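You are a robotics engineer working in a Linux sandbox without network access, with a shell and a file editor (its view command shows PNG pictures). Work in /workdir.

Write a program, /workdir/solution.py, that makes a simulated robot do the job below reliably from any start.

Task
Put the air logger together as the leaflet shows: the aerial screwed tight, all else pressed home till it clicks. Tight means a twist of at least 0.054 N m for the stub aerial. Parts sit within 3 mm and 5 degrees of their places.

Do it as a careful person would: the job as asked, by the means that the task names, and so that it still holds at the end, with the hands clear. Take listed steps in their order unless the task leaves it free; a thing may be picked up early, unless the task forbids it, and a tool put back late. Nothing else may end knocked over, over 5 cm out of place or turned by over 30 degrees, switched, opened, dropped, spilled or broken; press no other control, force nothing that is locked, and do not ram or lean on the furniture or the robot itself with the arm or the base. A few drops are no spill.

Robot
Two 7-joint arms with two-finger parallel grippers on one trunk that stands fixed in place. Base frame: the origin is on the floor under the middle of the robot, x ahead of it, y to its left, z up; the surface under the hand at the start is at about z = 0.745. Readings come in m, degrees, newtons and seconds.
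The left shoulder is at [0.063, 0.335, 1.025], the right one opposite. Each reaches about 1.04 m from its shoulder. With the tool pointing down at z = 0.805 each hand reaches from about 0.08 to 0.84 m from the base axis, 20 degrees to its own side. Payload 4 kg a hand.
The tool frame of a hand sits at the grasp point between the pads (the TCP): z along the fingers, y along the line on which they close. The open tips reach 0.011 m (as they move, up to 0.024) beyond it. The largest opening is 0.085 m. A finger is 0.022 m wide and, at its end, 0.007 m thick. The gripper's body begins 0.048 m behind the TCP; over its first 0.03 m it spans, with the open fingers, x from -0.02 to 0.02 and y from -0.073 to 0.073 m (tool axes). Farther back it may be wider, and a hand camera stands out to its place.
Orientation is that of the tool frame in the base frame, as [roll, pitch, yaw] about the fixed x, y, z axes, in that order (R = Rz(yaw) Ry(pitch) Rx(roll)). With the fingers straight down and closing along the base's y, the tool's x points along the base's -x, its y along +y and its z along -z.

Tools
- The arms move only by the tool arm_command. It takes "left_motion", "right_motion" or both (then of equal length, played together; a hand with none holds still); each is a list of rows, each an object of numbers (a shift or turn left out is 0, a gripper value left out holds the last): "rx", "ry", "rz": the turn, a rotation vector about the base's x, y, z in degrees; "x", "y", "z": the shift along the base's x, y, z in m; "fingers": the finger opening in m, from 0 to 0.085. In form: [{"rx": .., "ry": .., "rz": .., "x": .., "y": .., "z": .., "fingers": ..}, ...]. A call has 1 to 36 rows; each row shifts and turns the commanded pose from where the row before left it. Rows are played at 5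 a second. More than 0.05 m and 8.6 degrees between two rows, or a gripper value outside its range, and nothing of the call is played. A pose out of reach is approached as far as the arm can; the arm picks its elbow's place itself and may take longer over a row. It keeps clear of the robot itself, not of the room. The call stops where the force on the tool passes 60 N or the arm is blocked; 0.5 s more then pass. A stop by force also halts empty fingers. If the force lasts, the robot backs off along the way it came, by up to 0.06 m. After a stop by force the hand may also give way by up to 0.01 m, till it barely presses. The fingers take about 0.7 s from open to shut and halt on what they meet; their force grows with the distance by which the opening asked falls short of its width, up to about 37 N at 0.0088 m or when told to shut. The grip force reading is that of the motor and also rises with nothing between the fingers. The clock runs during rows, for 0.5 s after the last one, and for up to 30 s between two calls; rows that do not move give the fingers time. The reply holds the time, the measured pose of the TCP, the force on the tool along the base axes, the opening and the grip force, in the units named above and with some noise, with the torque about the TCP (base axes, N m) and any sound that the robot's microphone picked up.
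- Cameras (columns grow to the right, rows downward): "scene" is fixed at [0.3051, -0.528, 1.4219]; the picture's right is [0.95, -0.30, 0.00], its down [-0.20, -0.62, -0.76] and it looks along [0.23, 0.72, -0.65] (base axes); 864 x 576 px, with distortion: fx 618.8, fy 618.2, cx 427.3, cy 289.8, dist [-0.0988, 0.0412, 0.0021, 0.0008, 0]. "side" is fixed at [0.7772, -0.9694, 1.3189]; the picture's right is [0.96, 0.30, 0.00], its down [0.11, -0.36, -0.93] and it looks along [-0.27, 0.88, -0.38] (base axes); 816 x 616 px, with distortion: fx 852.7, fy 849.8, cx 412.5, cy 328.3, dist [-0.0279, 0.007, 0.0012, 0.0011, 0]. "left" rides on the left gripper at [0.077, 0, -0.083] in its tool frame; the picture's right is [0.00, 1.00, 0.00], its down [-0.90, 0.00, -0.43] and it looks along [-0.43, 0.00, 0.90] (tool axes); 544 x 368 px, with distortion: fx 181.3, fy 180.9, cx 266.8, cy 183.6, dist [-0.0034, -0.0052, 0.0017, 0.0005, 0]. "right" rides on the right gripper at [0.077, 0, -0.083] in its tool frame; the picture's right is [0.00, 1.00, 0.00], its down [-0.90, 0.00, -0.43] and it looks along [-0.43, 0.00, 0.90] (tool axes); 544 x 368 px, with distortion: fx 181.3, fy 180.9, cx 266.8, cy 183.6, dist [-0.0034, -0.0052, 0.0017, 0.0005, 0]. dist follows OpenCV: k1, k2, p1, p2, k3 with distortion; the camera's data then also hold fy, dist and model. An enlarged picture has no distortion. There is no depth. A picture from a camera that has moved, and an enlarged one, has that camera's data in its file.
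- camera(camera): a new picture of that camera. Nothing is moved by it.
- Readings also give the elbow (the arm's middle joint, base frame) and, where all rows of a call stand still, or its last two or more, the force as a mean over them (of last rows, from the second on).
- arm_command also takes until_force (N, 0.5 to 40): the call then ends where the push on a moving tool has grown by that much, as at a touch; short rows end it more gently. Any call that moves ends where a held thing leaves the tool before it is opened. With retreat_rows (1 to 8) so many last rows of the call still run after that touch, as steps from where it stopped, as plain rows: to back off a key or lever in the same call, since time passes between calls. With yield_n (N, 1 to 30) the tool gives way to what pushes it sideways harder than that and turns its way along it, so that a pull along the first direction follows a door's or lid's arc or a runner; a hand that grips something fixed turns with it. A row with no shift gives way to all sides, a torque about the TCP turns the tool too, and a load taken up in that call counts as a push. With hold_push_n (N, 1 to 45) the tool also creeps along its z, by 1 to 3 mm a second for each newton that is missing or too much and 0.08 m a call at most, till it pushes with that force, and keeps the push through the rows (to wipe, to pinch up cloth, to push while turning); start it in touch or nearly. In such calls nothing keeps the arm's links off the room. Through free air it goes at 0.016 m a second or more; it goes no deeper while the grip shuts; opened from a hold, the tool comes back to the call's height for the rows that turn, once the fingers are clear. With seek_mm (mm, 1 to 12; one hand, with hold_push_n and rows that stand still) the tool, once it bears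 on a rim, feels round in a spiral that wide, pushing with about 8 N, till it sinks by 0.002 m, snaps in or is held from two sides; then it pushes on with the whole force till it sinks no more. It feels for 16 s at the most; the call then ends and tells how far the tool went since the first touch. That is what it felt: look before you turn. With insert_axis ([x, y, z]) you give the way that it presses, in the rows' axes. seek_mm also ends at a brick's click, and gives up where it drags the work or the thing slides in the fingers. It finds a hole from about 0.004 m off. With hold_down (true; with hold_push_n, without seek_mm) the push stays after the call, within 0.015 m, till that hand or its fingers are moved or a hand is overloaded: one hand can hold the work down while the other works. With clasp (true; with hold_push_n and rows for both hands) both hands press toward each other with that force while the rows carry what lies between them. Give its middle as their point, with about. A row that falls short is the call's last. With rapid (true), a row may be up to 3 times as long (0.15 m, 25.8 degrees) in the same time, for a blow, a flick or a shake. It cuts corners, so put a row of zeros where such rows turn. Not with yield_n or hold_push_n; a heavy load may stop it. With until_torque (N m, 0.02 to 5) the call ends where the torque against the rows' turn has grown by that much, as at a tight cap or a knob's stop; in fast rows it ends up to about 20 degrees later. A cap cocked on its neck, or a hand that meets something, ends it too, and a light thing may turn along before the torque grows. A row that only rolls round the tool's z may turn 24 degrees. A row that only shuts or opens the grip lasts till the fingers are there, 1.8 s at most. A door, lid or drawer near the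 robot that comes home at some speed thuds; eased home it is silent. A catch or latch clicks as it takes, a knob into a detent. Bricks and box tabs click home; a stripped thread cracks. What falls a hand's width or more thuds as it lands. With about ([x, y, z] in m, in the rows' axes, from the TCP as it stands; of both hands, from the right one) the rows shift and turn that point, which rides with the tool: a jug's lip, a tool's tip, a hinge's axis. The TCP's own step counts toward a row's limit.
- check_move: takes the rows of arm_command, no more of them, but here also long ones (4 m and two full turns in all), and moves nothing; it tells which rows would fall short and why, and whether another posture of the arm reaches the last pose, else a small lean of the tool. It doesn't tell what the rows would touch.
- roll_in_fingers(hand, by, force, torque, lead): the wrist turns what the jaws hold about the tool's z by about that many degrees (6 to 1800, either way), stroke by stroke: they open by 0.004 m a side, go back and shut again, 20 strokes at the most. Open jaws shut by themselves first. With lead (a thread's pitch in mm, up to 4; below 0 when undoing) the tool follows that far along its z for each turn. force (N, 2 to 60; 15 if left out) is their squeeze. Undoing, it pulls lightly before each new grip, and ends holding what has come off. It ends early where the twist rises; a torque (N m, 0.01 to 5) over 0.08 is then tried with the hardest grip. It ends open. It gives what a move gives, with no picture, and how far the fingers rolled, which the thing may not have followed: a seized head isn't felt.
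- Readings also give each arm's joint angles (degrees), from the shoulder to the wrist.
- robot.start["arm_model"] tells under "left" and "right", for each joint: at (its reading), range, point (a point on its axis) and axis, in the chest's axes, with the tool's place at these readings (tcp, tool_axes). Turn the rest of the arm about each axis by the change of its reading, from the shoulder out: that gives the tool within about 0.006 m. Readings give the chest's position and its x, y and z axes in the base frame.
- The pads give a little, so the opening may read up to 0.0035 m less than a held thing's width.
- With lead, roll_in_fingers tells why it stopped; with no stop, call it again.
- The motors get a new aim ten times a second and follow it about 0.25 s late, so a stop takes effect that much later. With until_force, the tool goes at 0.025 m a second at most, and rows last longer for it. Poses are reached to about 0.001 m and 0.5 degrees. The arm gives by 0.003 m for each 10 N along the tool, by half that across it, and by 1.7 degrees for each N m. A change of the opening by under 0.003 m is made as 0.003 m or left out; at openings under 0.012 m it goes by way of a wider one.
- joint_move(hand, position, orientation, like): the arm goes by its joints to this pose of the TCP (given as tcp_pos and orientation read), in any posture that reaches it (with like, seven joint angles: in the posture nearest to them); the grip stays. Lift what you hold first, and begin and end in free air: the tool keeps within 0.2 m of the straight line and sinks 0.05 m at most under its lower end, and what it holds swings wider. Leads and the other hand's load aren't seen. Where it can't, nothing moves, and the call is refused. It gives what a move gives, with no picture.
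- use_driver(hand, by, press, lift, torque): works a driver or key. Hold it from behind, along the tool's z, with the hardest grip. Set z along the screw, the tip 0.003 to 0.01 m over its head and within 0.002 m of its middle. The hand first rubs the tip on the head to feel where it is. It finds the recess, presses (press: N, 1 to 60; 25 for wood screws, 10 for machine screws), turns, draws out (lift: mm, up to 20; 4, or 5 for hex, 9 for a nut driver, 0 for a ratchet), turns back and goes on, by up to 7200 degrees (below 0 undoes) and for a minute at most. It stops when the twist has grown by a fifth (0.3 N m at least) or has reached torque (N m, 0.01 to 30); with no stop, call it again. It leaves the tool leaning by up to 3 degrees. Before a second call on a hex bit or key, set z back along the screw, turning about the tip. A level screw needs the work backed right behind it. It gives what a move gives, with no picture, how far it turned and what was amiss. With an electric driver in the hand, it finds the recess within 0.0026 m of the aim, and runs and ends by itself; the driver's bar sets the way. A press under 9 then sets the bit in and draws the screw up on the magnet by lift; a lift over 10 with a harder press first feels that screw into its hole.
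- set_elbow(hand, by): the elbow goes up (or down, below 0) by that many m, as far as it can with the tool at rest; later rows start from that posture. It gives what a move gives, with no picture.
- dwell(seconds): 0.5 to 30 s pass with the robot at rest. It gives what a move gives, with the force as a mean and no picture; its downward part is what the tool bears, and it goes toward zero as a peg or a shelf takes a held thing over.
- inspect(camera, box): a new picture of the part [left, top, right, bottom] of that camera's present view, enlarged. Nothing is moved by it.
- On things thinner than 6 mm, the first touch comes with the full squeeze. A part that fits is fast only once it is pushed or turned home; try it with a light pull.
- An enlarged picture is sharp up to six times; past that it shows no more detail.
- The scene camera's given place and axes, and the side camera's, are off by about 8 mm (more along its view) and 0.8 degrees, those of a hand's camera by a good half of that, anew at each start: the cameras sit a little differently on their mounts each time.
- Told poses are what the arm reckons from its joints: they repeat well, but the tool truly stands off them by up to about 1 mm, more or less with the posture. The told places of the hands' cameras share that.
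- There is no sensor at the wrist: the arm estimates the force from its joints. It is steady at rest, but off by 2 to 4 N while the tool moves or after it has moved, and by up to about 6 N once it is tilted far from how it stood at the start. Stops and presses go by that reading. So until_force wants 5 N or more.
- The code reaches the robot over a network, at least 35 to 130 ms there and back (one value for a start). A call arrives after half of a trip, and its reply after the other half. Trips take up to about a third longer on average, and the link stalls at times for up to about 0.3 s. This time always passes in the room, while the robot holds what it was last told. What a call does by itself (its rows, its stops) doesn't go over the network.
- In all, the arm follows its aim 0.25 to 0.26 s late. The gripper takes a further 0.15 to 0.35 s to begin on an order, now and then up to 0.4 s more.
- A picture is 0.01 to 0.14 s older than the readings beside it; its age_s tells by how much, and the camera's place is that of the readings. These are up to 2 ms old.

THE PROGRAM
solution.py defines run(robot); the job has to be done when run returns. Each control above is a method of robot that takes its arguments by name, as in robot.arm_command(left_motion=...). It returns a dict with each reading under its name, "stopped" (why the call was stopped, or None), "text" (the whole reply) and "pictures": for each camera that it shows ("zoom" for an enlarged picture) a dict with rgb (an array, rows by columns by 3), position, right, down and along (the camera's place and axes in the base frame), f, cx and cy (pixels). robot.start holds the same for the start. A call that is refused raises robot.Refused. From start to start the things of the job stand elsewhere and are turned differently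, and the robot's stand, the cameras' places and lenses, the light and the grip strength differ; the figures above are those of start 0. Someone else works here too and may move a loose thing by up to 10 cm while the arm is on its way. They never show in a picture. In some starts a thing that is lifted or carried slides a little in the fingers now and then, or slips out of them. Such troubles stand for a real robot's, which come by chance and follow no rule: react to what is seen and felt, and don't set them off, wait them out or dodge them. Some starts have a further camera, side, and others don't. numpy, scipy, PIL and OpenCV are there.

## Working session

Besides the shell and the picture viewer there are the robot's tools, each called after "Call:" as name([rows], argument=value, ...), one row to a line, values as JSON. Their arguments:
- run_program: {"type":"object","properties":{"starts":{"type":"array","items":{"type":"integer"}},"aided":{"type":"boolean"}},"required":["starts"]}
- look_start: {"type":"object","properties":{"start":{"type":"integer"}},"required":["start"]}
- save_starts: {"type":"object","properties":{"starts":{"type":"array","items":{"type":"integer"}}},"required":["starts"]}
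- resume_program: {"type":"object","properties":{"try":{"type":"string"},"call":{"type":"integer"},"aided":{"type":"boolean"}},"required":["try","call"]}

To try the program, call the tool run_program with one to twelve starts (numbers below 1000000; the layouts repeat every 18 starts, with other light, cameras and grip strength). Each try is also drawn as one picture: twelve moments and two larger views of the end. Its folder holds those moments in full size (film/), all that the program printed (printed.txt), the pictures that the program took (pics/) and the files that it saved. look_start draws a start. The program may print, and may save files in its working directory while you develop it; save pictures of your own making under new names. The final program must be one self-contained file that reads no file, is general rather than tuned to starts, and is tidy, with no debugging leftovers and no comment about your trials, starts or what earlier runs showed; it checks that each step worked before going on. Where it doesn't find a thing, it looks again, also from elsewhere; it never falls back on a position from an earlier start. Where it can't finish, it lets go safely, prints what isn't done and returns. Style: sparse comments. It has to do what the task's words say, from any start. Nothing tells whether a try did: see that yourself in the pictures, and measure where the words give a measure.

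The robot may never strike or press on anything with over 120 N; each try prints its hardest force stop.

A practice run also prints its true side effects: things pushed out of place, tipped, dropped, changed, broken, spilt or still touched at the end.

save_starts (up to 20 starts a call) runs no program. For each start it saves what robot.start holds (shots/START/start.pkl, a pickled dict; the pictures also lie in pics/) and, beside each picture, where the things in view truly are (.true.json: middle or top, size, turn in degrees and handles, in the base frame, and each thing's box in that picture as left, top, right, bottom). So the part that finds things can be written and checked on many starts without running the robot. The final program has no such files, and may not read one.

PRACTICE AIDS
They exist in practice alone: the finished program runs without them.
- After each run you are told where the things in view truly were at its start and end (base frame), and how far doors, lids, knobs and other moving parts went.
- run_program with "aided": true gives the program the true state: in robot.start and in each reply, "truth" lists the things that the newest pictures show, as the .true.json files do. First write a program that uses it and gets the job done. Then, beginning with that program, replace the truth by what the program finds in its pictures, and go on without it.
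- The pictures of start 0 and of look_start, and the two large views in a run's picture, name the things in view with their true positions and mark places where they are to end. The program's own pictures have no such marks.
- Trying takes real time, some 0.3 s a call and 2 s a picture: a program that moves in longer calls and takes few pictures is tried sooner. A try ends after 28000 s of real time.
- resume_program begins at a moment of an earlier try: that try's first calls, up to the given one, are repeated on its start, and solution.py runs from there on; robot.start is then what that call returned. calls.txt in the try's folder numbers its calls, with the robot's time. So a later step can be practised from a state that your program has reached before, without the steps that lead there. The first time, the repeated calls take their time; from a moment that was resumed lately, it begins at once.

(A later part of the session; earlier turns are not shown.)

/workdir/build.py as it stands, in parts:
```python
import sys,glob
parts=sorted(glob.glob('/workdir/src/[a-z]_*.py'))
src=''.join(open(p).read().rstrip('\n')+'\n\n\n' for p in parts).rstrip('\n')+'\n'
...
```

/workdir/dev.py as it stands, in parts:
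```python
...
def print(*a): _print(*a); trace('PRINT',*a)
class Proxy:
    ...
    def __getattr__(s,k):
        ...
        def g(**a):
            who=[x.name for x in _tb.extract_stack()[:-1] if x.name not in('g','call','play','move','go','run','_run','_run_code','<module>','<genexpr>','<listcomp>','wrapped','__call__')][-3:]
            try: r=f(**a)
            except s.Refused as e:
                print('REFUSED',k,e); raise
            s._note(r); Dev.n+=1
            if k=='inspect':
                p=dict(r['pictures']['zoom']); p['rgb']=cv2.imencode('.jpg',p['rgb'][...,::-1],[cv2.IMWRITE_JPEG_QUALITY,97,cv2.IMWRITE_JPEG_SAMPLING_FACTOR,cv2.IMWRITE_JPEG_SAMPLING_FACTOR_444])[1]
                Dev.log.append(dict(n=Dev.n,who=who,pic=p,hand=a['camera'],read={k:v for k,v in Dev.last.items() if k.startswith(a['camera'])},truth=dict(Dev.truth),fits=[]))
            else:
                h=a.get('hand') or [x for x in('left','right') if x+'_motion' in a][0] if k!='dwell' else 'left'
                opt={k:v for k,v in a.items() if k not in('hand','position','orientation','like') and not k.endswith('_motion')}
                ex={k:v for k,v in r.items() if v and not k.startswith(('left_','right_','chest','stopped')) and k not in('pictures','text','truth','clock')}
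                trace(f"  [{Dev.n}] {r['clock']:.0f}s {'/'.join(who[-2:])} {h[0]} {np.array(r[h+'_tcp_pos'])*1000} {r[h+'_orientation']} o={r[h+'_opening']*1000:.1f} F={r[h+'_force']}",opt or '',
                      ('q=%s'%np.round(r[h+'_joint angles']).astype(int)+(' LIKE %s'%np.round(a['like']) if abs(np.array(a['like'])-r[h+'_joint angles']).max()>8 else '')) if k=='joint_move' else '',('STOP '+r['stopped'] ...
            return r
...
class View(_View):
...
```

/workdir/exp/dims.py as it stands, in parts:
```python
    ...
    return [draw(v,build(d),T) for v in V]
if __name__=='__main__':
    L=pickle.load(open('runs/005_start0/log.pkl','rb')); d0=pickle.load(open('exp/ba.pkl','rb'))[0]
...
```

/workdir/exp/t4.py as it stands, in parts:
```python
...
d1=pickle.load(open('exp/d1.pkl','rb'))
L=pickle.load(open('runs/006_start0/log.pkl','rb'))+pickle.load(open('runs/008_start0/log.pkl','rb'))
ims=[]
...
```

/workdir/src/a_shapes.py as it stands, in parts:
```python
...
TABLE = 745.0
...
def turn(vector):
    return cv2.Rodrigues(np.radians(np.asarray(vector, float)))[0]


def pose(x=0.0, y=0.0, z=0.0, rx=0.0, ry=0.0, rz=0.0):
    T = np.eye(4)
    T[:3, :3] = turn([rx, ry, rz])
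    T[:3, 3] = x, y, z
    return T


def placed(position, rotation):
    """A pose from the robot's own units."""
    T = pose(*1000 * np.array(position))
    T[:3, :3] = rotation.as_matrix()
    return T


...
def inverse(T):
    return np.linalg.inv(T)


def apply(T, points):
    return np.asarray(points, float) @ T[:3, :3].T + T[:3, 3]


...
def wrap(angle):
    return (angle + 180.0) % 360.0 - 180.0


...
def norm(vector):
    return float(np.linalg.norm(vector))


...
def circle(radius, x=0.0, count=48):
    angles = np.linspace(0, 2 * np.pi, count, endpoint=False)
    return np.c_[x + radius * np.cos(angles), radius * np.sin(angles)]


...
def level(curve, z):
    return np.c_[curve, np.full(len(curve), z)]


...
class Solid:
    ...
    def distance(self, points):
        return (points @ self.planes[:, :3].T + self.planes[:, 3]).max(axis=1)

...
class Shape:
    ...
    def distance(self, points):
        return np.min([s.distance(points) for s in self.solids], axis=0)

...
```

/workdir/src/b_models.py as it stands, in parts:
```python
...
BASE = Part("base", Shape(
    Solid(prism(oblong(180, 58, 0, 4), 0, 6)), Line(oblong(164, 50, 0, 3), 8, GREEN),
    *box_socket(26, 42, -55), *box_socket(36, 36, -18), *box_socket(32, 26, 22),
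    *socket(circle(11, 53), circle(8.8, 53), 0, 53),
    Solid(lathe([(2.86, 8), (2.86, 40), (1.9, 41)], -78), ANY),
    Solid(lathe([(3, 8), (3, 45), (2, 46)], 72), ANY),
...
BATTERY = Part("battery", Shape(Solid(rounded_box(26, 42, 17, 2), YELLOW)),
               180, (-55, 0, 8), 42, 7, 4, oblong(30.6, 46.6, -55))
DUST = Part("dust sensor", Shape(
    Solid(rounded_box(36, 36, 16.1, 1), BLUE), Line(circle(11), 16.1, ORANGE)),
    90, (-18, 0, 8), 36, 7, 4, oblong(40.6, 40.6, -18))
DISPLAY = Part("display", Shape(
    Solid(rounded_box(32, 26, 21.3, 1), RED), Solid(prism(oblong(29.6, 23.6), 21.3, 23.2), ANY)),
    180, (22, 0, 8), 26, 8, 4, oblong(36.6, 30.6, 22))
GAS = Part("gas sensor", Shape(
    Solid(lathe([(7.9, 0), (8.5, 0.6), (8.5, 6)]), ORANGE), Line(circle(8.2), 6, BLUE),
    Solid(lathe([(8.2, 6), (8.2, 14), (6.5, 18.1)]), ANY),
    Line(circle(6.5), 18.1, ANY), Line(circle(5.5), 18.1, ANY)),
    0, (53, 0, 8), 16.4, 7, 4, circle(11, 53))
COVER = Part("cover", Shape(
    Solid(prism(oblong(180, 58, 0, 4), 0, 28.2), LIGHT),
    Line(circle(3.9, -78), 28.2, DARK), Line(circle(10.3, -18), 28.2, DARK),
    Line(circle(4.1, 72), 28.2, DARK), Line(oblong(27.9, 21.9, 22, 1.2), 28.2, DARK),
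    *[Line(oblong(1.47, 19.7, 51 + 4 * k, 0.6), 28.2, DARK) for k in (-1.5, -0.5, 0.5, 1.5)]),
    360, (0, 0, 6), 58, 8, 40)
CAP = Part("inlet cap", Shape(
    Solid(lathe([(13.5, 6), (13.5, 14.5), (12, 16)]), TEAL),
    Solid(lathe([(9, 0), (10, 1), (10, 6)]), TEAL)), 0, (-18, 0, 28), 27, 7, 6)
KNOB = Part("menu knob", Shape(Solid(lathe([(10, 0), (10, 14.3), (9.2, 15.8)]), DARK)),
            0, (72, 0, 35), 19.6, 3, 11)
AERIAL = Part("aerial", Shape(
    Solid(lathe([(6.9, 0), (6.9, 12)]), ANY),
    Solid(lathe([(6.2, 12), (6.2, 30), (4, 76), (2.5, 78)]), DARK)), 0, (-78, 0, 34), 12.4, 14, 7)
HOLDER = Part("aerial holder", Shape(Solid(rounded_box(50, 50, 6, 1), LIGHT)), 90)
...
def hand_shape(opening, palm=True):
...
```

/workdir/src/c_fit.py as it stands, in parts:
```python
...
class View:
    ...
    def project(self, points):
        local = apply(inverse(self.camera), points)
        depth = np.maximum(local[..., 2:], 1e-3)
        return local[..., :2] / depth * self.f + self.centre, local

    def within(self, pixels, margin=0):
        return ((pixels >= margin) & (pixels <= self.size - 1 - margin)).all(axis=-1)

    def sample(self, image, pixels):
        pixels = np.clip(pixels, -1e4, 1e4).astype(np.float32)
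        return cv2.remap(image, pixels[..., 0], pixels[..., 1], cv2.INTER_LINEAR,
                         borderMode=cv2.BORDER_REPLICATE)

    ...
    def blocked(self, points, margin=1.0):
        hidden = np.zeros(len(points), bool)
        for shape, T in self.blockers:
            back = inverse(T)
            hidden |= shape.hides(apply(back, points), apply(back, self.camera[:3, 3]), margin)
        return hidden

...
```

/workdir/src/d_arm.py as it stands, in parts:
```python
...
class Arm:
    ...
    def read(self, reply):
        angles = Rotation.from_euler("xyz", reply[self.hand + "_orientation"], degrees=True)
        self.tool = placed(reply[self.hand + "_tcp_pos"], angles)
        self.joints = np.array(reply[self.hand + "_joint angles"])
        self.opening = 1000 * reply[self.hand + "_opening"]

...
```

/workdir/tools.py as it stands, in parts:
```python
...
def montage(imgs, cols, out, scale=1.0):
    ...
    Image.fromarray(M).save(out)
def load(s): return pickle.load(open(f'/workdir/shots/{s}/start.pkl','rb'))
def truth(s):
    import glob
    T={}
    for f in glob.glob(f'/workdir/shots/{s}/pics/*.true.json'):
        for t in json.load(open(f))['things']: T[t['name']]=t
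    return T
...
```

Call:
run_program(starts=[0,13,14,15,16,17], aided=true)

```text
start 0: the program ran to its end; ended at 22 s after 16 calls; force stops 0; side effects: none; picture: runs/010_start0/film.png
truly, at the start (base frame, m): logger base middle [0.548, 0.219, 0.768], turned -149.0 degrees; battery pack middle [0.348, 0.227, 0.753], turned -1.0 degrees; dust sensor middle [0.485, 0.378, 0.753], turned -11.0 degrees; display module middle [0.374, 0.337, 0.757], turned -75.0 degrees; gas sensor middle [0.687, 0.233, 0.754], turned -111.0 degrees; logger cover middle [0.473, 0.002, 0.759], turned -68.0 degrees; inlet cap middle [0.524, -0.174, 0.753], turned -155.0 degrees; menu knob middle [0.349, -0.064, 0.753], turned -173.0 degrees; stub aerial middle [0.677, 0.012, 0.79], turned 80.0 degrees; air logger leaflet middle [0.844, 0.129, 0.878], turned -84.0 degrees; aerial holder middle [0.677, 0.012, 0.752], turned -100.0 degrees
truly, at the end (base frame, m): logger base middle [0.548, 0.219, 0.768], turned -149.0 degrees; battery pack middle [0.348, 0.227, 0.753], turned -1.0 degrees; dust sensor middle [0.485, 0.378, 0.753], turned -11.0 degrees; display module middle [0.374, 0.337, 0.757], turned -75.0 degrees; gas sensor middle [0.687, 0.233, 0.754], turned -111.0 degrees; logger cover middle [0.473, 0.002, 0.759], turned -68.0 degrees; inlet cap middle [0.524, -0.174, 0.753], turned -155.0 degrees; menu knob middle [0.349, -0.064, 0.753], turned -173.0 degrees; stub aerial middle [0.677, 0.012, 0.79], turned 80.0 degrees; steel thumb nut middle [0.545, -0.408, 0.849], turned -90.0 degrees; fan guard middle [0.545, -0.45, 0.839], turned -90.0 degrees; steel thumb nut middle [0.545, -0.492, 0.849], turned -90.0 degrees; dust filter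 middle [0.545, -0.45, 0.831], turned -90.0 degrees; fan shroud middle [0.545, -0.45, 0.822], turned -90.0 degrees; new fan middle [0.545, -0.45, 0.807], turned -90.0 degrees; aerial holder middle [0.677, 0.012, 0.752], turned -100.0 degrees
real 25 cpu 0 pictures 11

start 13: the program ran to its end; ended at 23 s after 19 calls; force stops 0; side effects: none; picture: runs/010_start13/film.png
truly, at the start (base frame, m): logger base middle [0.453, 0.113, 0.768], turned -86.0 degrees; battery pack middle [0.449, 0.245, 0.753], turned 68.0 degrees; dust sensor middle [0.571, 0.189, 0.753], turned -152.0 degrees; display module middle [0.445, 0.308, 0.757], turned 72.0 degrees; gas sensor middle [0.334, 0.232, 0.754], turned 139.0 degrees; logger cover middle [0.355, -0.096, 0.759], turned -75.0 degrees; inlet cap middle [0.587, -0.004, 0.753], turned -60.0 degrees; menu knob middle [0.365, 0.138, 0.753], turned -19.0 degrees; stub aerial middle [0.366, 0.058, 0.79], turned 76.0 degrees; air logger leaflet middle [0.735, 0.21, 0.878], turned -87.0 degrees; aerial holder middle [0.366, 0.058, 0.752], turned -104.0 degrees; steel thumb nut middle [0.445, -0.458, 0.849], turned -90.0 degrees
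truly, at the end (base frame, m): logger base middle [0.453, 0.113, 0.768], turned -86.0 degrees; battery pack middle [0.449, 0.245, 0.753], turned 68.0 degrees; dust sensor middle [0.571, 0.189, 0.753], turned -152.0 degrees; display module middle [0.445, 0.308, 0.757], turned 72.0 degrees; gas sensor middle [0.334, 0.232, 0.754], turned 139.0 degrees; logger cover middle [0.355, -0.096, 0.759], turned -75.0 degrees; inlet cap middle [0.587, -0.004, 0.753], turned -60.0 degrees; menu knob middle [0.365, 0.138, 0.753], turned -19.0 degrees; stub aerial middle [0.366, 0.058, 0.79], turned 76.0 degrees; aerial holder middle [0.366, 0.058, 0.752], turned -104.0 degrees; steel thumb nut middle [0.445, -0.458, 0.849], turned -90.0 degrees; fan guard middle [0.445, -0.5, 0.839], turned -90.0 degrees; dust filter middle [0.445, -0.5, 0.831], turned -90.0 degrees; steel thumb nut middle [0.445, -0.542, 0.849], turned -90.0 degrees; fan shroud middle [0.445, -0.5, 0.822], turned -90.0 degrees; new fan middle [0.445, -0.5, 0.807], turned -90.0 degrees
real 26 cpu 0 pictures 14

start 14: the program ran to its end; ended at 24 s after 17 calls; force stops 0; side effects: none; picture: runs/010_start14/film.png
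truly, at the start (base frame, m): logger base middle [0.534, 0.19, 0.768], turned -44.0 degrees; battery pack middle [0.309, 0.356, 0.753], turned -67.0 degrees; dust sensor middle [0.56, 0.339, 0.753], turned -10.0 degrees; display module middle [0.386, -0.083, 0.757], turned -150.0 degrees; gas sensor middle [0.513, 0.304, 0.754], turned -74.0 degrees; logger cover middle [0.325, 0.063, 0.759], turned 108.0 degrees; inlet cap middle [0.377, -0.151, 0.753], turned 3.0 degrees; menu knob middle [0.457, 0.002, 0.753], turned 150.0 degrees; stub aerial middle [0.51, -0.053, 0.79], turned 93.0 degrees; aerial holder middle [0.51, -0.053, 0.752], turned -87.0 degrees; air logger leaflet middle [0.747, 0.189, 0.878], turned -89.0 degrees
truly, at the end (base frame, m): logger base middle [0.534, 0.19, 0.768], turned -44.0 degrees; battery pack middle [0.309, 0.356, 0.753], turned -67.0 degrees; dust sensor middle [0.56, 0.339, 0.753], turned -10.0 degrees; display module middle [0.386, -0.083, 0.757], turned -150.0 degrees; gas sensor middle [0.513, 0.304, 0.754], turned -74.0 degrees; logger cover middle [0.325, 0.063, 0.759], turned 108.0 degrees; inlet cap middle [0.377, -0.151, 0.753], turned 3.0 degrees; menu knob middle [0.457, 0.002, 0.753], turned 150.0 degrees; stub aerial middle [0.51, -0.053, 0.79], turned 93.0 degrees; aerial holder middle [0.51, -0.053, 0.752], turned -87.0 degrees; dust filter middle [0.495, -0.5, 0.831], turned -90.0 degrees; fan shroud middle [0.495, -0.5, 0.822], turned -90.0 degrees; file server middle [0.495, -0.5, 0.797], turned -90.0 degrees; clogged fan middle [0.385, -0.67, 0.755], turned -90.0 degrees
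real 26 cpu 0 pictures 12

start 15: the program ran to its end; ended at 25 s after 20 calls; force stops 0; side effects: none; picture: runs/010_start15/film.png
truly, at the start (base frame, m): logger base middle [0.522, 0.165, 0.768], turned -94.0 degrees; battery pack middle [0.399, 0.169, 0.753], turned -157.0 degrees; dust sensor middle [0.536, 0.387, 0.753], turned -172.0 degrees; display module middle [0.617, 0.152, 0.757], turned -24.0 degrees; gas sensor middle [0.519, 0.287, 0.754], turned 146.0 degrees; logger cover middle [0.384, -0.094, 0.759], turned 88.0 degrees; inlet cap middle [0.474, 0.333, 0.753], turned 177.0 degrees; menu knob middle [0.601, -0.05, 0.753], turned 143.0 degrees; stub aerial middle [0.618, 0.055, 0.79], turned 58.0 degrees; steel thumb nut middle [0.545, -0.492, 0.849], turned -90.0 degrees; fan guard middle [0.545, -0.45, 0.839], turned -90.0 degrees; steel thumb nut middle [0.545, -0.408, 0.849], turned -90.0 degrees; dust filter middle [0.545, -0.45, 0.831], turned -90.0 degrees; fan shroud middle [0.545, -0.45, 0.822], turned -90.0 degrees; new fan middle [0.545, -0.45, 0.807], turned -90.0 degrees; file server middle [0.545, -0.45, 0.797], turned -90.0 degrees
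truly, at the end (base frame, m): logger base middle [0.522, 0.165, 0.768], turned -94.0 degrees; battery pack middle [0.399, 0.169, 0.753], turned -157.0 degrees; dust sensor middle [0.536, 0.387, 0.753], turned -172.0 degrees; display module middle [0.617, 0.152, 0.757], turned -24.0 degrees; gas sensor middle [0.519, 0.287, 0.754], turned 146.0 degrees; logger cover middle [0.384, -0.094, 0.759], turned 88.0 degrees; inlet cap middle [0.474, 0.333, 0.753], turned 177.0 degrees; menu knob middle [0.601, -0.05, 0.753], turned 143.0 degrees; stub aerial middle [0.618, 0.055, 0.79], turned 58.0 degrees; steel thumb nut middle [0.545, -0.408, 0.849], turned -90.0 degrees; fan guard middle [0.545, -0.45, 0.839], turned -90.0 degrees; aerial holder middle [0.618, 0.055, 0.752], turned -122.0 degrees; steel thumb nut middle [0.545, -0.492, 0.849], turned -90.0 degrees; dust filter middle [0.545, -0.45, 0.831], turned -90.0 degrees; fan shroud middle [0.545, -0.45, 0.822], turned -90.0 degrees; new fan middle [0.545, -0.45, 0.807], turned -90.0 degrees
real 28 cpu 1 pictures 14

start 16: the program ran to its end; ended at 21 s after 17 calls; force stops 0; side effects: none; picture: runs/010_start16/film.png
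truly, at the start (base frame, m): logger base middle [0.379, 0.166, 0.768], turned 90.0 degrees; battery pack middle [0.483, 0.262, 0.753], turned 89.0 degrees; dust sensor middle [0.475, 0.372, 0.753], turned 24.0 degrees; display module middle [0.391, 0.454, 0.757], turned 22.0 degrees; gas sensor middle [0.479, -0.072, 0.754], turned 78.0 degrees; logger cover middle [0.308, 0.318, 0.759], turned 3.0 degrees; inlet cap middle [0.3, 0.205, 0.753], turned 42.0 degrees; menu knob middle [0.228, 0.146, 0.753], turned -70.0 degrees; stub aerial middle [0.52, 0.042, 0.79], turned 113.0 degrees; aerial holder middle [0.52, 0.042, 0.752], turned -67.0 degrees; steel thumb nut middle [0.445, -0.358, 0.849], turned -90.0 degrees; fan guard middle [0.445, -0.4, 0.839], turned -90.0 degrees; dust filter middle [0.445, -0.4, 0.831], turned -90.0 degrees; fan shroud middle [0.445, -0.4, 0.822], turned -90.0 degrees; file server middle [0.445, -0.4, 0.797], turned -90.0 degrees; air logger leaflet middle [0.717, 0.201, 0.878], turned -90.0 degrees
truly, at the end (base frame, m): logger base middle [0.379, 0.166, 0.768], turned 90.0 degrees; battery pack middle [0.483, 0.262, 0.753], turned 89.0 degrees; dust sensor middle [0.475, 0.372, 0.753], turned 24.0 degrees; display module middle [0.391, 0.454, 0.757], turned 22.0 degrees; gas sensor middle [0.479, -0.072, 0.754], turned 78.0 degrees; logger cover middle [0.308, 0.318, 0.759], turned 3.0 degrees; inlet cap middle [0.3, 0.205, 0.753], turned 42.0 degrees; menu knob middle [0.228, 0.146, 0.753], turned -70.0 degrees; stub aerial middle [0.52, 0.042, 0.79], turned 113.0 degrees; steel thumb nut middle [0.445, -0.358, 0.849], turned -90.0 degrees; steel thumb nut middle [0.445, -0.442, 0.849], turned -90.0 degrees; fan guard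 middle [0.445, -0.4, 0.839], turned -90.0 degrees; dust filter middle [0.445, -0.4, 0.831], turned -90.0 degrees; fan shroud middle [0.445, -0.4, 0.822], turned -90.0 degrees; new fan middle [0.445, -0.4, 0.807], turned -90.0 degrees; aerial holder middle [0.52, 0.042, 0.752], turned -67.0 degrees
real 24 cpu 0 pictures 12

start 17: the program ran to its end; ended at 22 s after 18 calls; force stops 0; side effects: none; picture: runs/010_start17/film.png
truly, at the start (base frame, m): logger base middle [0.386, 0.12, 0.768], turned -180.0 degrees; battery pack middle [0.25, 0.105, 0.753], turned 157.0 degrees; dust sensor middle [0.306, 0.245, 0.753], turned -39.0 degrees; display module middle [0.48, 0.343, 0.757], turned -178.0 degrees; gas sensor middle [0.366, 0.014, 0.754], turned 177.0 degrees; logger cover middle [0.527, 0.147, 0.759], turned -88.0 degrees; inlet cap middle [0.444, 0.199, 0.753], turned -140.0 degrees; menu knob middle [0.286, -0.074, 0.753], turned -63.0 degrees; stub aerial middle [0.488, -0.083, 0.79], turned 83.0 degrees; aerial holder middle [0.488, -0.083, 0.752], turned -97.0 degrees; air logger leaflet middle [0.692, 0.137, 0.878], turned -89.0 degrees; steel thumb nut middle [0.445, -0.458, 0.849], turned -90.0 degrees
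truly, at the end (base frame, m): logger base middle [0.386, 0.12, 0.768], turned -180.0 degrees; battery pack middle [0.25, 0.105, 0.753], turned 157.0 degrees; dust sensor middle [0.306, 0.245, 0.753], turned -39.0 degrees; display module middle [0.48, 0.343, 0.757], turned -178.0 degrees; gas sensor middle [0.366, 0.014, 0.754], turned 177.0 degrees; logger cover middle [0.527, 0.147, 0.759], turned -88.0 degrees; inlet cap middle [0.444, 0.199, 0.753], turned -140.0 degrees; menu knob middle [0.286, -0.074, 0.753], turned -63.0 degrees; stub aerial middle [0.488, -0.083, 0.79], turned 83.0 degrees; steel thumb nut middle [0.445, -0.458, 0.849], turned -90.0 degrees; fan guard middle [0.445, -0.5, 0.839], turned -90.0 degrees; aerial holder middle [0.488, -0.083, 0.752], turned -97.0 degrees; dust filter middle [0.445, -0.5, 0.831], turned -90.0 degrees; steel thumb nut middle [0.445, -0.542, 0.849], turned -90.0 degrees; fan shroud middle [0.445, -0.5, 0.822], turned -90.0 degrees; new fan middle [0.445, -0.5, 0.807], turned -90.0 degrees
real 24 cpu 0 pictures 13
```

```bash
cd /workdir && cat > dv.py <<'EOF'
import sys,glob,pickle,os; sys.path.insert(0,'/workdir')
from tools import montage, load, truth
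for f in sorted(glob.glob('/workdir/src/[a-z]_*.py')): exec(compile(open(f).read(),f,'exec'))
np.set_printoptions(precision=2,suppress=True,linewidth=220)
def getlog(d):
    L=pickle.load(open(d+'/log.pkl','rb'))
    for l in L:
        if l['pic']['rgb'].ndim<3: l['pic']['rgb']=cv2.imdecode(l['pic']['rgb'],1)[...,::-1].copy()
    return L
def toolT(l):
    h=l['hand']; return placed(l['read'][h+'_tcp_pos'],Rotation.from_euler('xyz',l['read'][h+'_orientation'],degrees=True))
def viewof(l,others=()):
    return View(l['pic'],l['camera'],[(hand_shape(round(l['read'][l['hand']+'_opening']*1000),palm=False),toolT(l)),*others])
def bright(im): return (255*(im/225.).clip(0,1)**0.7).astype(np.uint8)
def shown(l,which=-1):
    im=bright(l['pic']['rgb']); last={}
    for f in l['fits']:
        if f['size'] not in last or which==-1 or f['score']>last[f['size']]['score']: last[f['size']]=f
    for f in last.values():
        for (u,v),h in zip(f['uv'].astype(float),f['hit']): cv2.circle(im,(int(round(u)),int(round(v))),1,(0,255,0) if h else (255,0,0),-1)
    t=f"{l['n']} {'/'.join(l['who'][-2:])} "+' '.join('%.2f'%f['score'] for f in last.values())
    cv2.putText(im,t,(3,16),0,0.55,(0,0,0),3); cv2.putText(im,t,(3,16),0,0.55,(255,255,0),1)
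    return im
SURVEYS={int(d.split('start')[1]):d for d in glob.glob('/workdir/runs/009_*')+glob.glob('/workdir/runs/010_*')}
NAMES={'logger base':BASE,'battery pack':BATTERY,'dust sensor':DUST,'display module':DISPLAY,'gas sensor':GAS,'logger cover':COVER,'inlet cap':CAP,'menu knob':KNOB,'stub aerial':AERIAL}
if __name__=='__main__':
    L=getlog(glob.glob('/workdir/runs/'+sys.argv[1]+'*')[0]); a=sys.argv[2:]
    want=[]
    for x in a:
        if '-' in x: p,q=x.split('-'); want+=range(int(p),int(q)+1)
        else: want.append(int(x))
    ims=[shown(l) for l in L if l['n'] in want]; n=len(ims)
    montage(ims,2 if n<=4 else 3 if n<=9 else 4 if n<=16 else 5,'/workdir/pics/m.png',1 if n<=4 else 0.85 if n<=9 else 0.7 if n<=16 else 0.56)
EOF
python - <<'EOF'
exec(open('/workdir/dv.py').read().split("if __name__")[0])
ims=[]
for s in (1,2,5,7,9,16): ims+=[l['pic']['rgb'] for l in getlog(SURVEYS[s]) if l.get('tag')=='wide']
montage(ims,4,'/workdir/pics/m.png',0.75)
EOF
```

```text
(no output)
```

View /workdir/pics/m.png

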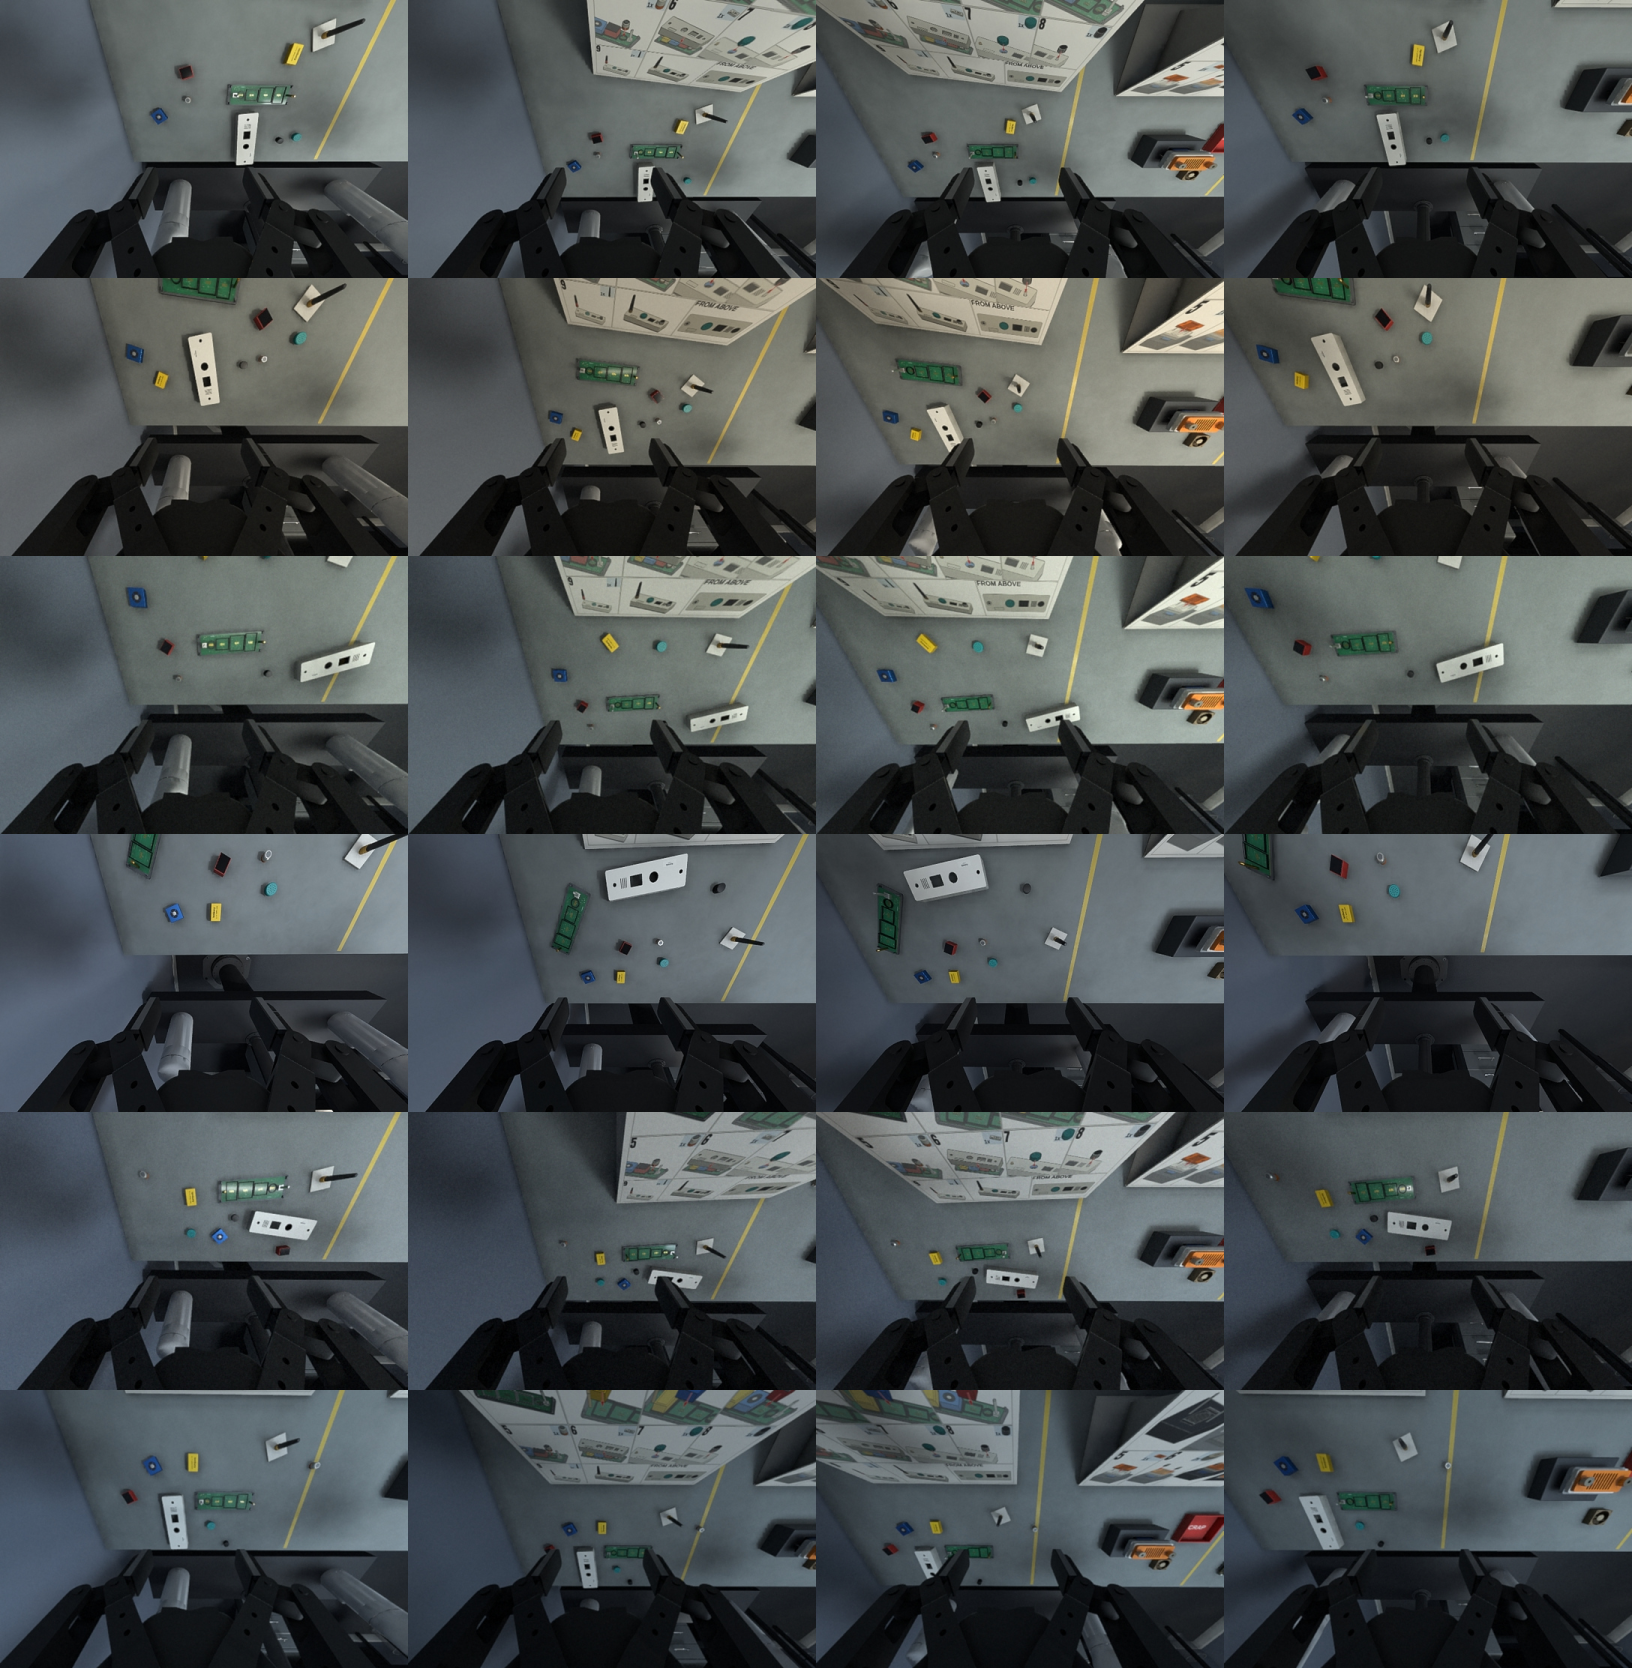

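```bash
cd /workdir && cat > exp/t6.py <<'EOF'
exec(open('/workdir/dv.py').read().split("if __name__")[0])
CELL=2.0
GRID=np.stack(np.meshgrid(np.arange(120,880,CELL),np.arange(-330,600,CELL),[TABLE+12],indexing='ij'),-1)[:,:,0]
def chart(view):
    pix,loc=view.project(GRID)
    rgb=view.sample(view.rgb,pix)
    coarse=GRID[::4,::4]
    seen=~view.blocked(coarse.reshape(-1,3),3).reshape(coarse.shape[:2])
    seen=cv2.resize(seen.astype(np.uint8),GRID.shape[1::-1],interpolation=cv2.INTER_NEAREST)>0
    seen&=view.within(pix)&(loc[...,2]>0)
    bench=cv2.medianBlur(rgb.astype(np.uint8),61)
    return np.log((rgb+10)/(bench+10.0)),seen
ims=[];S={n:[] for n in NAMES}
for s in range(18):
    T=truth(s)
    for l in getlog(SURVEYS[s]):
        if l.get('tag')!='wide': continue
        L,seen=chart(viewof(l))
        if s in(9,16,7): ims.append(((L*110+128).clip(0,255)*seen[...,None]).astype(np.uint8)[::-1,::-1])
        for n in NAMES:
            c=np.array(T[n]['centre'])*1000; r={'logger base':22,'logger cover':25,'stub aerial':24}.get(n,min(T[n]['size'][:2])*500)
            m=np.hypot(*(GRID[...,:2]-c[:2]).transpose(2,0,1))<r
            if seen[m].all(): S[n].append(L[m].mean(0))
for n,v in S.items():
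    v=np.array(v); l=v.mean(1); c=v-l[:,None]; a=(c[:,0]-c[:,2])/2**.5; b=(2*c[:,1]-c[:,0]-c[:,2])/6**.5
    h=np.degrees(np.arctan2(b,a)); h0=np.degrees(np.arctan2(b.mean(),a.mean())); P=[2,10,50,90,98]
    print(n,len(v),'light',np.percentile(l,P),'sat',np.percentile(np.hypot(a,b),P),'hue',np.percentile(wrap(h-h0)+h0,P).round())
montage(ims,4,'pics/m.png',0.85)
EOF
python exp/t6.py
```

```text
logger base 64 light [-0.43 -0.38 -0.27 -0.13  0.02] sat [0.08 0.11 0.2  0.32 0.34] hue [ 97. 108. 125. 134. 137.]
battery pack 66 light [-0.09 -0.04  0.04  0.13  0.23] sat [0.67 0.77 0.95 1.11 1.15] hue [20. 21. 22. 23. 23.]
dust sensor 66 light [-0.59 -0.53 -0.41 -0.07  0.24] sat [0.32 0.44 0.49 0.58 0.62] hue [-188. -181. -179. -178. -177.]
display module 63 light [-1.29 -1.2  -0.95 -0.6  -0.36] sat [0.09 0.12 0.26 0.55 0.75] hue [-56. -44. -35. -29. -26.]
gas sensor 66 light [-0.24 -0.12  0.    0.15  0.26] sat [0.01 0.01 0.03 0.09 0.15] hue [-124.  -93.  -18.   -7.    5.]
logger cover 63 light [-0.05  0.01  0.1   0.22  0.29] sat [0.   0.   0.03 0.05 0.07] hue [-171. -168.  -17.   -6.    1.]
inlet cap 64 light [-0.38 -0.3  -0.16 -0.02  0.07] sat [0.25 0.31 0.45 0.56 0.6 ] hue [151. 151. 151. 153. 155.]
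menu knob 60 light [-1.13 -0.95 -0.53 -0.26 -0.19] sat [0.   0.01 0.02 0.03 0.06] hue [-164. -143.  -70.  -25.   13.]
stub aerial 63 light [-0.04  0.02  0.12  0.2   0.25] sat [0.04 0.05 0.06 0.09 0.1 ] hue [-14.  -9.  -4.   1.   2.]
```

View /workdir/pics/m.png

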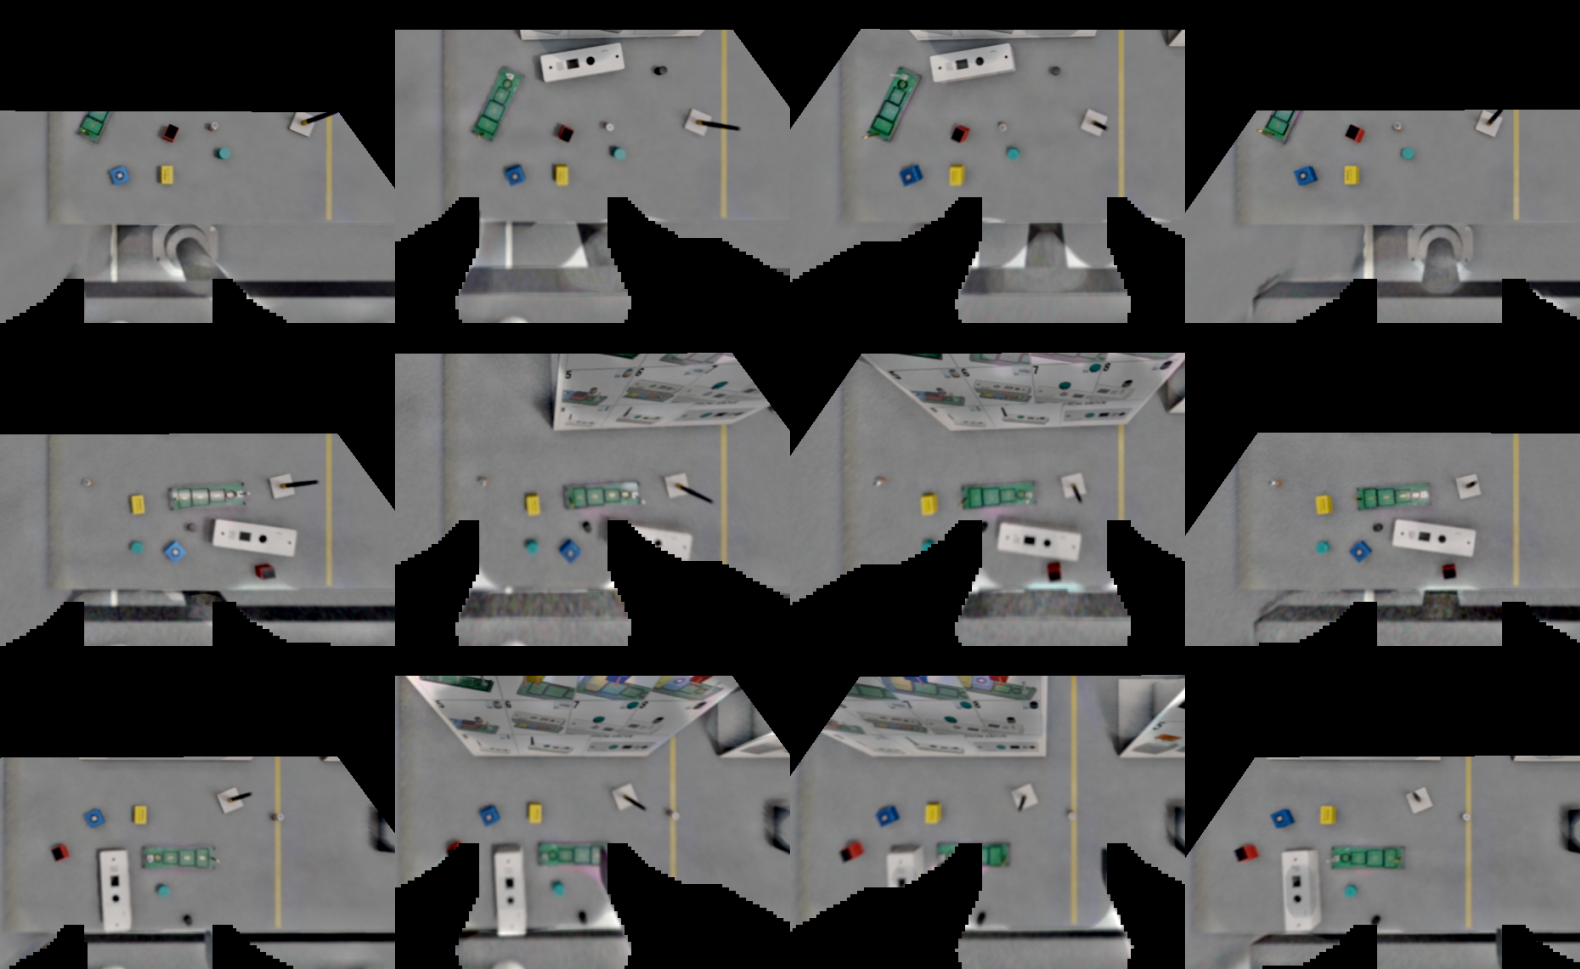

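```bash
cd /workdir && cat > src/e_find.py <<'EOF'
# ---------------------------------------------------------------- finding things on the bench

CELL = 2.0
GRID = level(np.mgrid[120:880:CELL, -340:600:CELL].reshape(2, -1).T, TABLE + 12).reshape(380, -1, 3)


class Chart:
    """A whole picture laid flat on the bench, its colours taken relative to the bench's."""

    def __init__(self, view):
        pixels, local = view.project(GRID)
        rgb = view.sample(view.rgb, pixels)
        coarse = GRID[::4, ::4]
        hidden = view.blocked(coarse.reshape(-1, 3), 3).reshape(coarse.shape[:2]).astype(np.uint8)
        hidden = cv2.resize(hidden, GRID.shape[1::-1], interpolation=cv2.INTER_NEAREST)
        self.seen = view.within(pixels) & (local[..., 2] > 0) & (hidden == 0)
        bench = cv2.medianBlur(rgb.astype(np.uint8), 75)
        red, green, blue = np.log((rgb + 10) / (bench + 10.0)).transpose(2, 0, 1)
        self.light = (red + green + blue) / 3
        a, b = (red - blue) / 2 ** 0.5, (2 * green - red - blue) / 6 ** 0.5
        self.hue, self.vivid = np.degrees(np.arctan2(b, a)), np.hypot(a, b)

    def coloured(self, hue, spread, full):
        return np.minimum(self.vivid / full, 1) * np.exp(-(wrap(self.hue - hue) / spread) ** 2)

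    def plain(self, full):
        return np.clip(self.light / full - 2 * self.vivid, 0, 1)

    def likeness(self, part):
        if part is GAS:
            blurred = cv2.GaussianBlur(self.light, (0, 0), 4)
            speckled = np.minimum(abs(self.light - blurred) / 0.15, 1) * self.plain(1e-3).max()
            return 0.3 * speckled * (self.vivid < 0.3) + self.coloured(-14, 16, 0.2)
        if part in (COVER, AERIAL):
            return self.plain(0.3)
        if part is KNOB:
            return self.plain(-0.7)
        return self.coloured(*{BASE: (122, 25, 0.25), BATTERY: (22, 14, 0.9), DUST: (180, 14, 0.5),
                               DISPLAY: (-36, 18, 0.3), CAP: (151, 14, 0.45)}[part])


def stencil(length, width, yaw):
    """Mean inside a footprint, less the mean of a band round it."""
    half = int((length / 2 + 22) / CELL)
    x, y = (np.mgrid[-half:half + 1, -half:half + 1].T @ turn([0, 0, yaw])[:2, :2]).T * CELL
    outside = np.maximum(abs(x) - length / 2, abs(y) - width / 2)
    inner, band = outside < 0, (outside > 6) & (outside < 18)
    return (inner / inner.sum() - 1.5 * band / band.sum()).astype(np.float32)


def candidates(part, charts, taken, count):
    """Spots and turns where the part's colour shows in several charts, the best first."""
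    shape = HOLDER.shape if part is AERIAL else part.shape
    length, width = sorted((shape.high - shape.low)[:2], reverse=True)
    yaws = np.arange(0, 180, 10) if length > 2 * width else [0]
    maps = [(chart.likeness(part) * chart.seen).astype(np.float32) for chart in charts]
    seen = np.array([chart.seen for chart in charts])
    scores = []
    for yaw in yaws:
        kernel = stencil(length, width, yaw)
        logs = np.log(np.maximum([cv2.filter2D(m, -1, kernel) for m in maps], 0) + 0.02)
        scores.append(np.exp((logs * seen).sum(axis=0) / np.maximum(seen.sum(axis=0), 1)) - 0.02)
    best = np.max(scores, axis=0) * np.minimum(seen.sum(axis=0) / 2, 1) ** 3
    for other, T in taken:
        best[other.distance(apply(inverse(T), GRID[..., :3].reshape(-1, 3) - [0, 0, 9])).reshape(best.shape) < 6] = 0
    found = []
    for _ in range(count):
        cell = np.unravel_index(np.argmax(best), best.shape)
        if best[cell] < 0.02:
            break
        found.append((GRID[cell][:2], yaws[np.argmax([score[cell] for score in scores])], best[cell]))
        best[np.linalg.norm(GRID - GRID[cell], axis=2) < max(width * 0.7, 20)] = 0
    return found
EOF
sed -i 's/ \* self.plain(1e-3).max()//' src/e_find.py
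cat > exp/t7.py <<'EOF'
exec(open('/workdir/dv.py').read().split("if __name__")[0])
import time
R={n:[] for n in NAMES}
for s in range(18):
    T=truth(s); t0=time.time()
    C=[Chart(viewof(l)) for l in getlog(SURVEYS[s]) if l.get('tag')=='wide']; taken=[]
    for n in ['logger base','logger cover','stub aerial','battery pack','dust sensor','inlet cap','display module','menu knob','gas sensor']:
        c=np.array(T[n]['centre'])*1000; cs=candidates(NAMES[n],C,taken,6)
        d=[norm(x[0]-c[:2]) for x in cs]; k=int(np.argmin(d))
        R[n].append((k if d[k]<25 else 9,d[k],cs[k][2],max([x[2] for i,x in enumerate(cs) if i!=k]+[0]),abs((cs[k][1]-T[n]['yaw']+90)%180-90)))
        taken.append(((HOLDER if n=='stub aerial' else NAMES[n]).shape,pose(*c[:2],TABLE,rz=T['aerial holder' if n=='stub aerial' else n]['yaw'])))
print(time.time()-t0)
for n,v in R.items():
    v=np.array(v); print(n,'rank',v[:,0].astype(int),'maxd',v[:,1].max().round(1),'own',v[:,2].min().round(2),np.median(v[:,2]).round(2),'other',np.median(v[:,3]).round(2),v[:,3].max().round(2),'yaw',v[:,4].max())
EOF
python exp/t7.py
```

```text
Traceback (most recent call last):
  File "/workdir/exp/t7.py", line 11, in <module>
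    taken.append(((HOLDER if n=='stub aerial' else NAMES[n]).shape,pose(*c[:2],TABLE,rz=T['aerial holder' if n=='stub aerial' else n]['yaw'])))
                                                                                        ~^^^^^^^^^^^^^^^^^^^^^^^^^^^^^^^^^^^^^^^^^^^^
KeyError: 'aerial holder'
```

```bash
cd /workdir && sed -i "s/rz=T\['aerial holder' if n=='stub aerial' else n\]\['yaw'\]/rz=T[n]['yaw']/" exp/t7.py && python exp/t7.py
```

```text
10.7303466796875
logger base rank [0 0 0 0 0 0 0 0 0 0 0 0 0 0 0 0 0 0] maxd 9.4 own 0.28 0.6 other 0.42 0.47 yaw 5.0
battery pack rank [0 0 0 0 0 0 0 0 0 0 0 0 0 0 0 0 0 0] maxd 8.1 own 0.61 0.77 other 0.31 0.45 yaw 90.0
dust sensor rank [0 0 0 0 0 0 0 0 0 0 0 0 0 0 0 0 0 0] maxd 9.0 own 0.54 0.73 other 0.14 0.26 yaw 87.0
display module rank [0 0 0 0 0 0 0 0 0 0 0 1 0 0 0 0 0 0] maxd 9.5 own 0.13 0.49 other 0.15 0.59 yaw 81.0
gas sensor rank [0 0 0 0 0 0 0 0 0 0 0 0 0 0 0 0 0 0] maxd 16.0 own 0.2 0.36 other 0.19 0.32 yaw 82.0
logger cover rank [0 0 0 1 0 0 0 0 0 0 0 0 0 0 0 0 0 0] maxd 19.0 own 0.41 0.61 other 0.43 0.53 yaw 7.0
inlet cap rank [0 0 0 0 0 0 0 0 0 0 0 0 0 0 0 0 0 0] maxd 8.9 own 0.67 0.83 other 0.1 0.18 yaw 81.0
menu knob rank [0 0 0 0 0 0 0 0 0 0 0 0 0 0 1 0 1 0] maxd 12.8 own 0.52 0.75 other 0.54 0.71 yaw 82.0
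stub aerial rank [0 0 0 0 0 0 0 0 0 0 0 0 0 0 0 0 0 0] maxd 8.0 own 0.5 0.61 other 0.4 0.46 yaw 88.0
```

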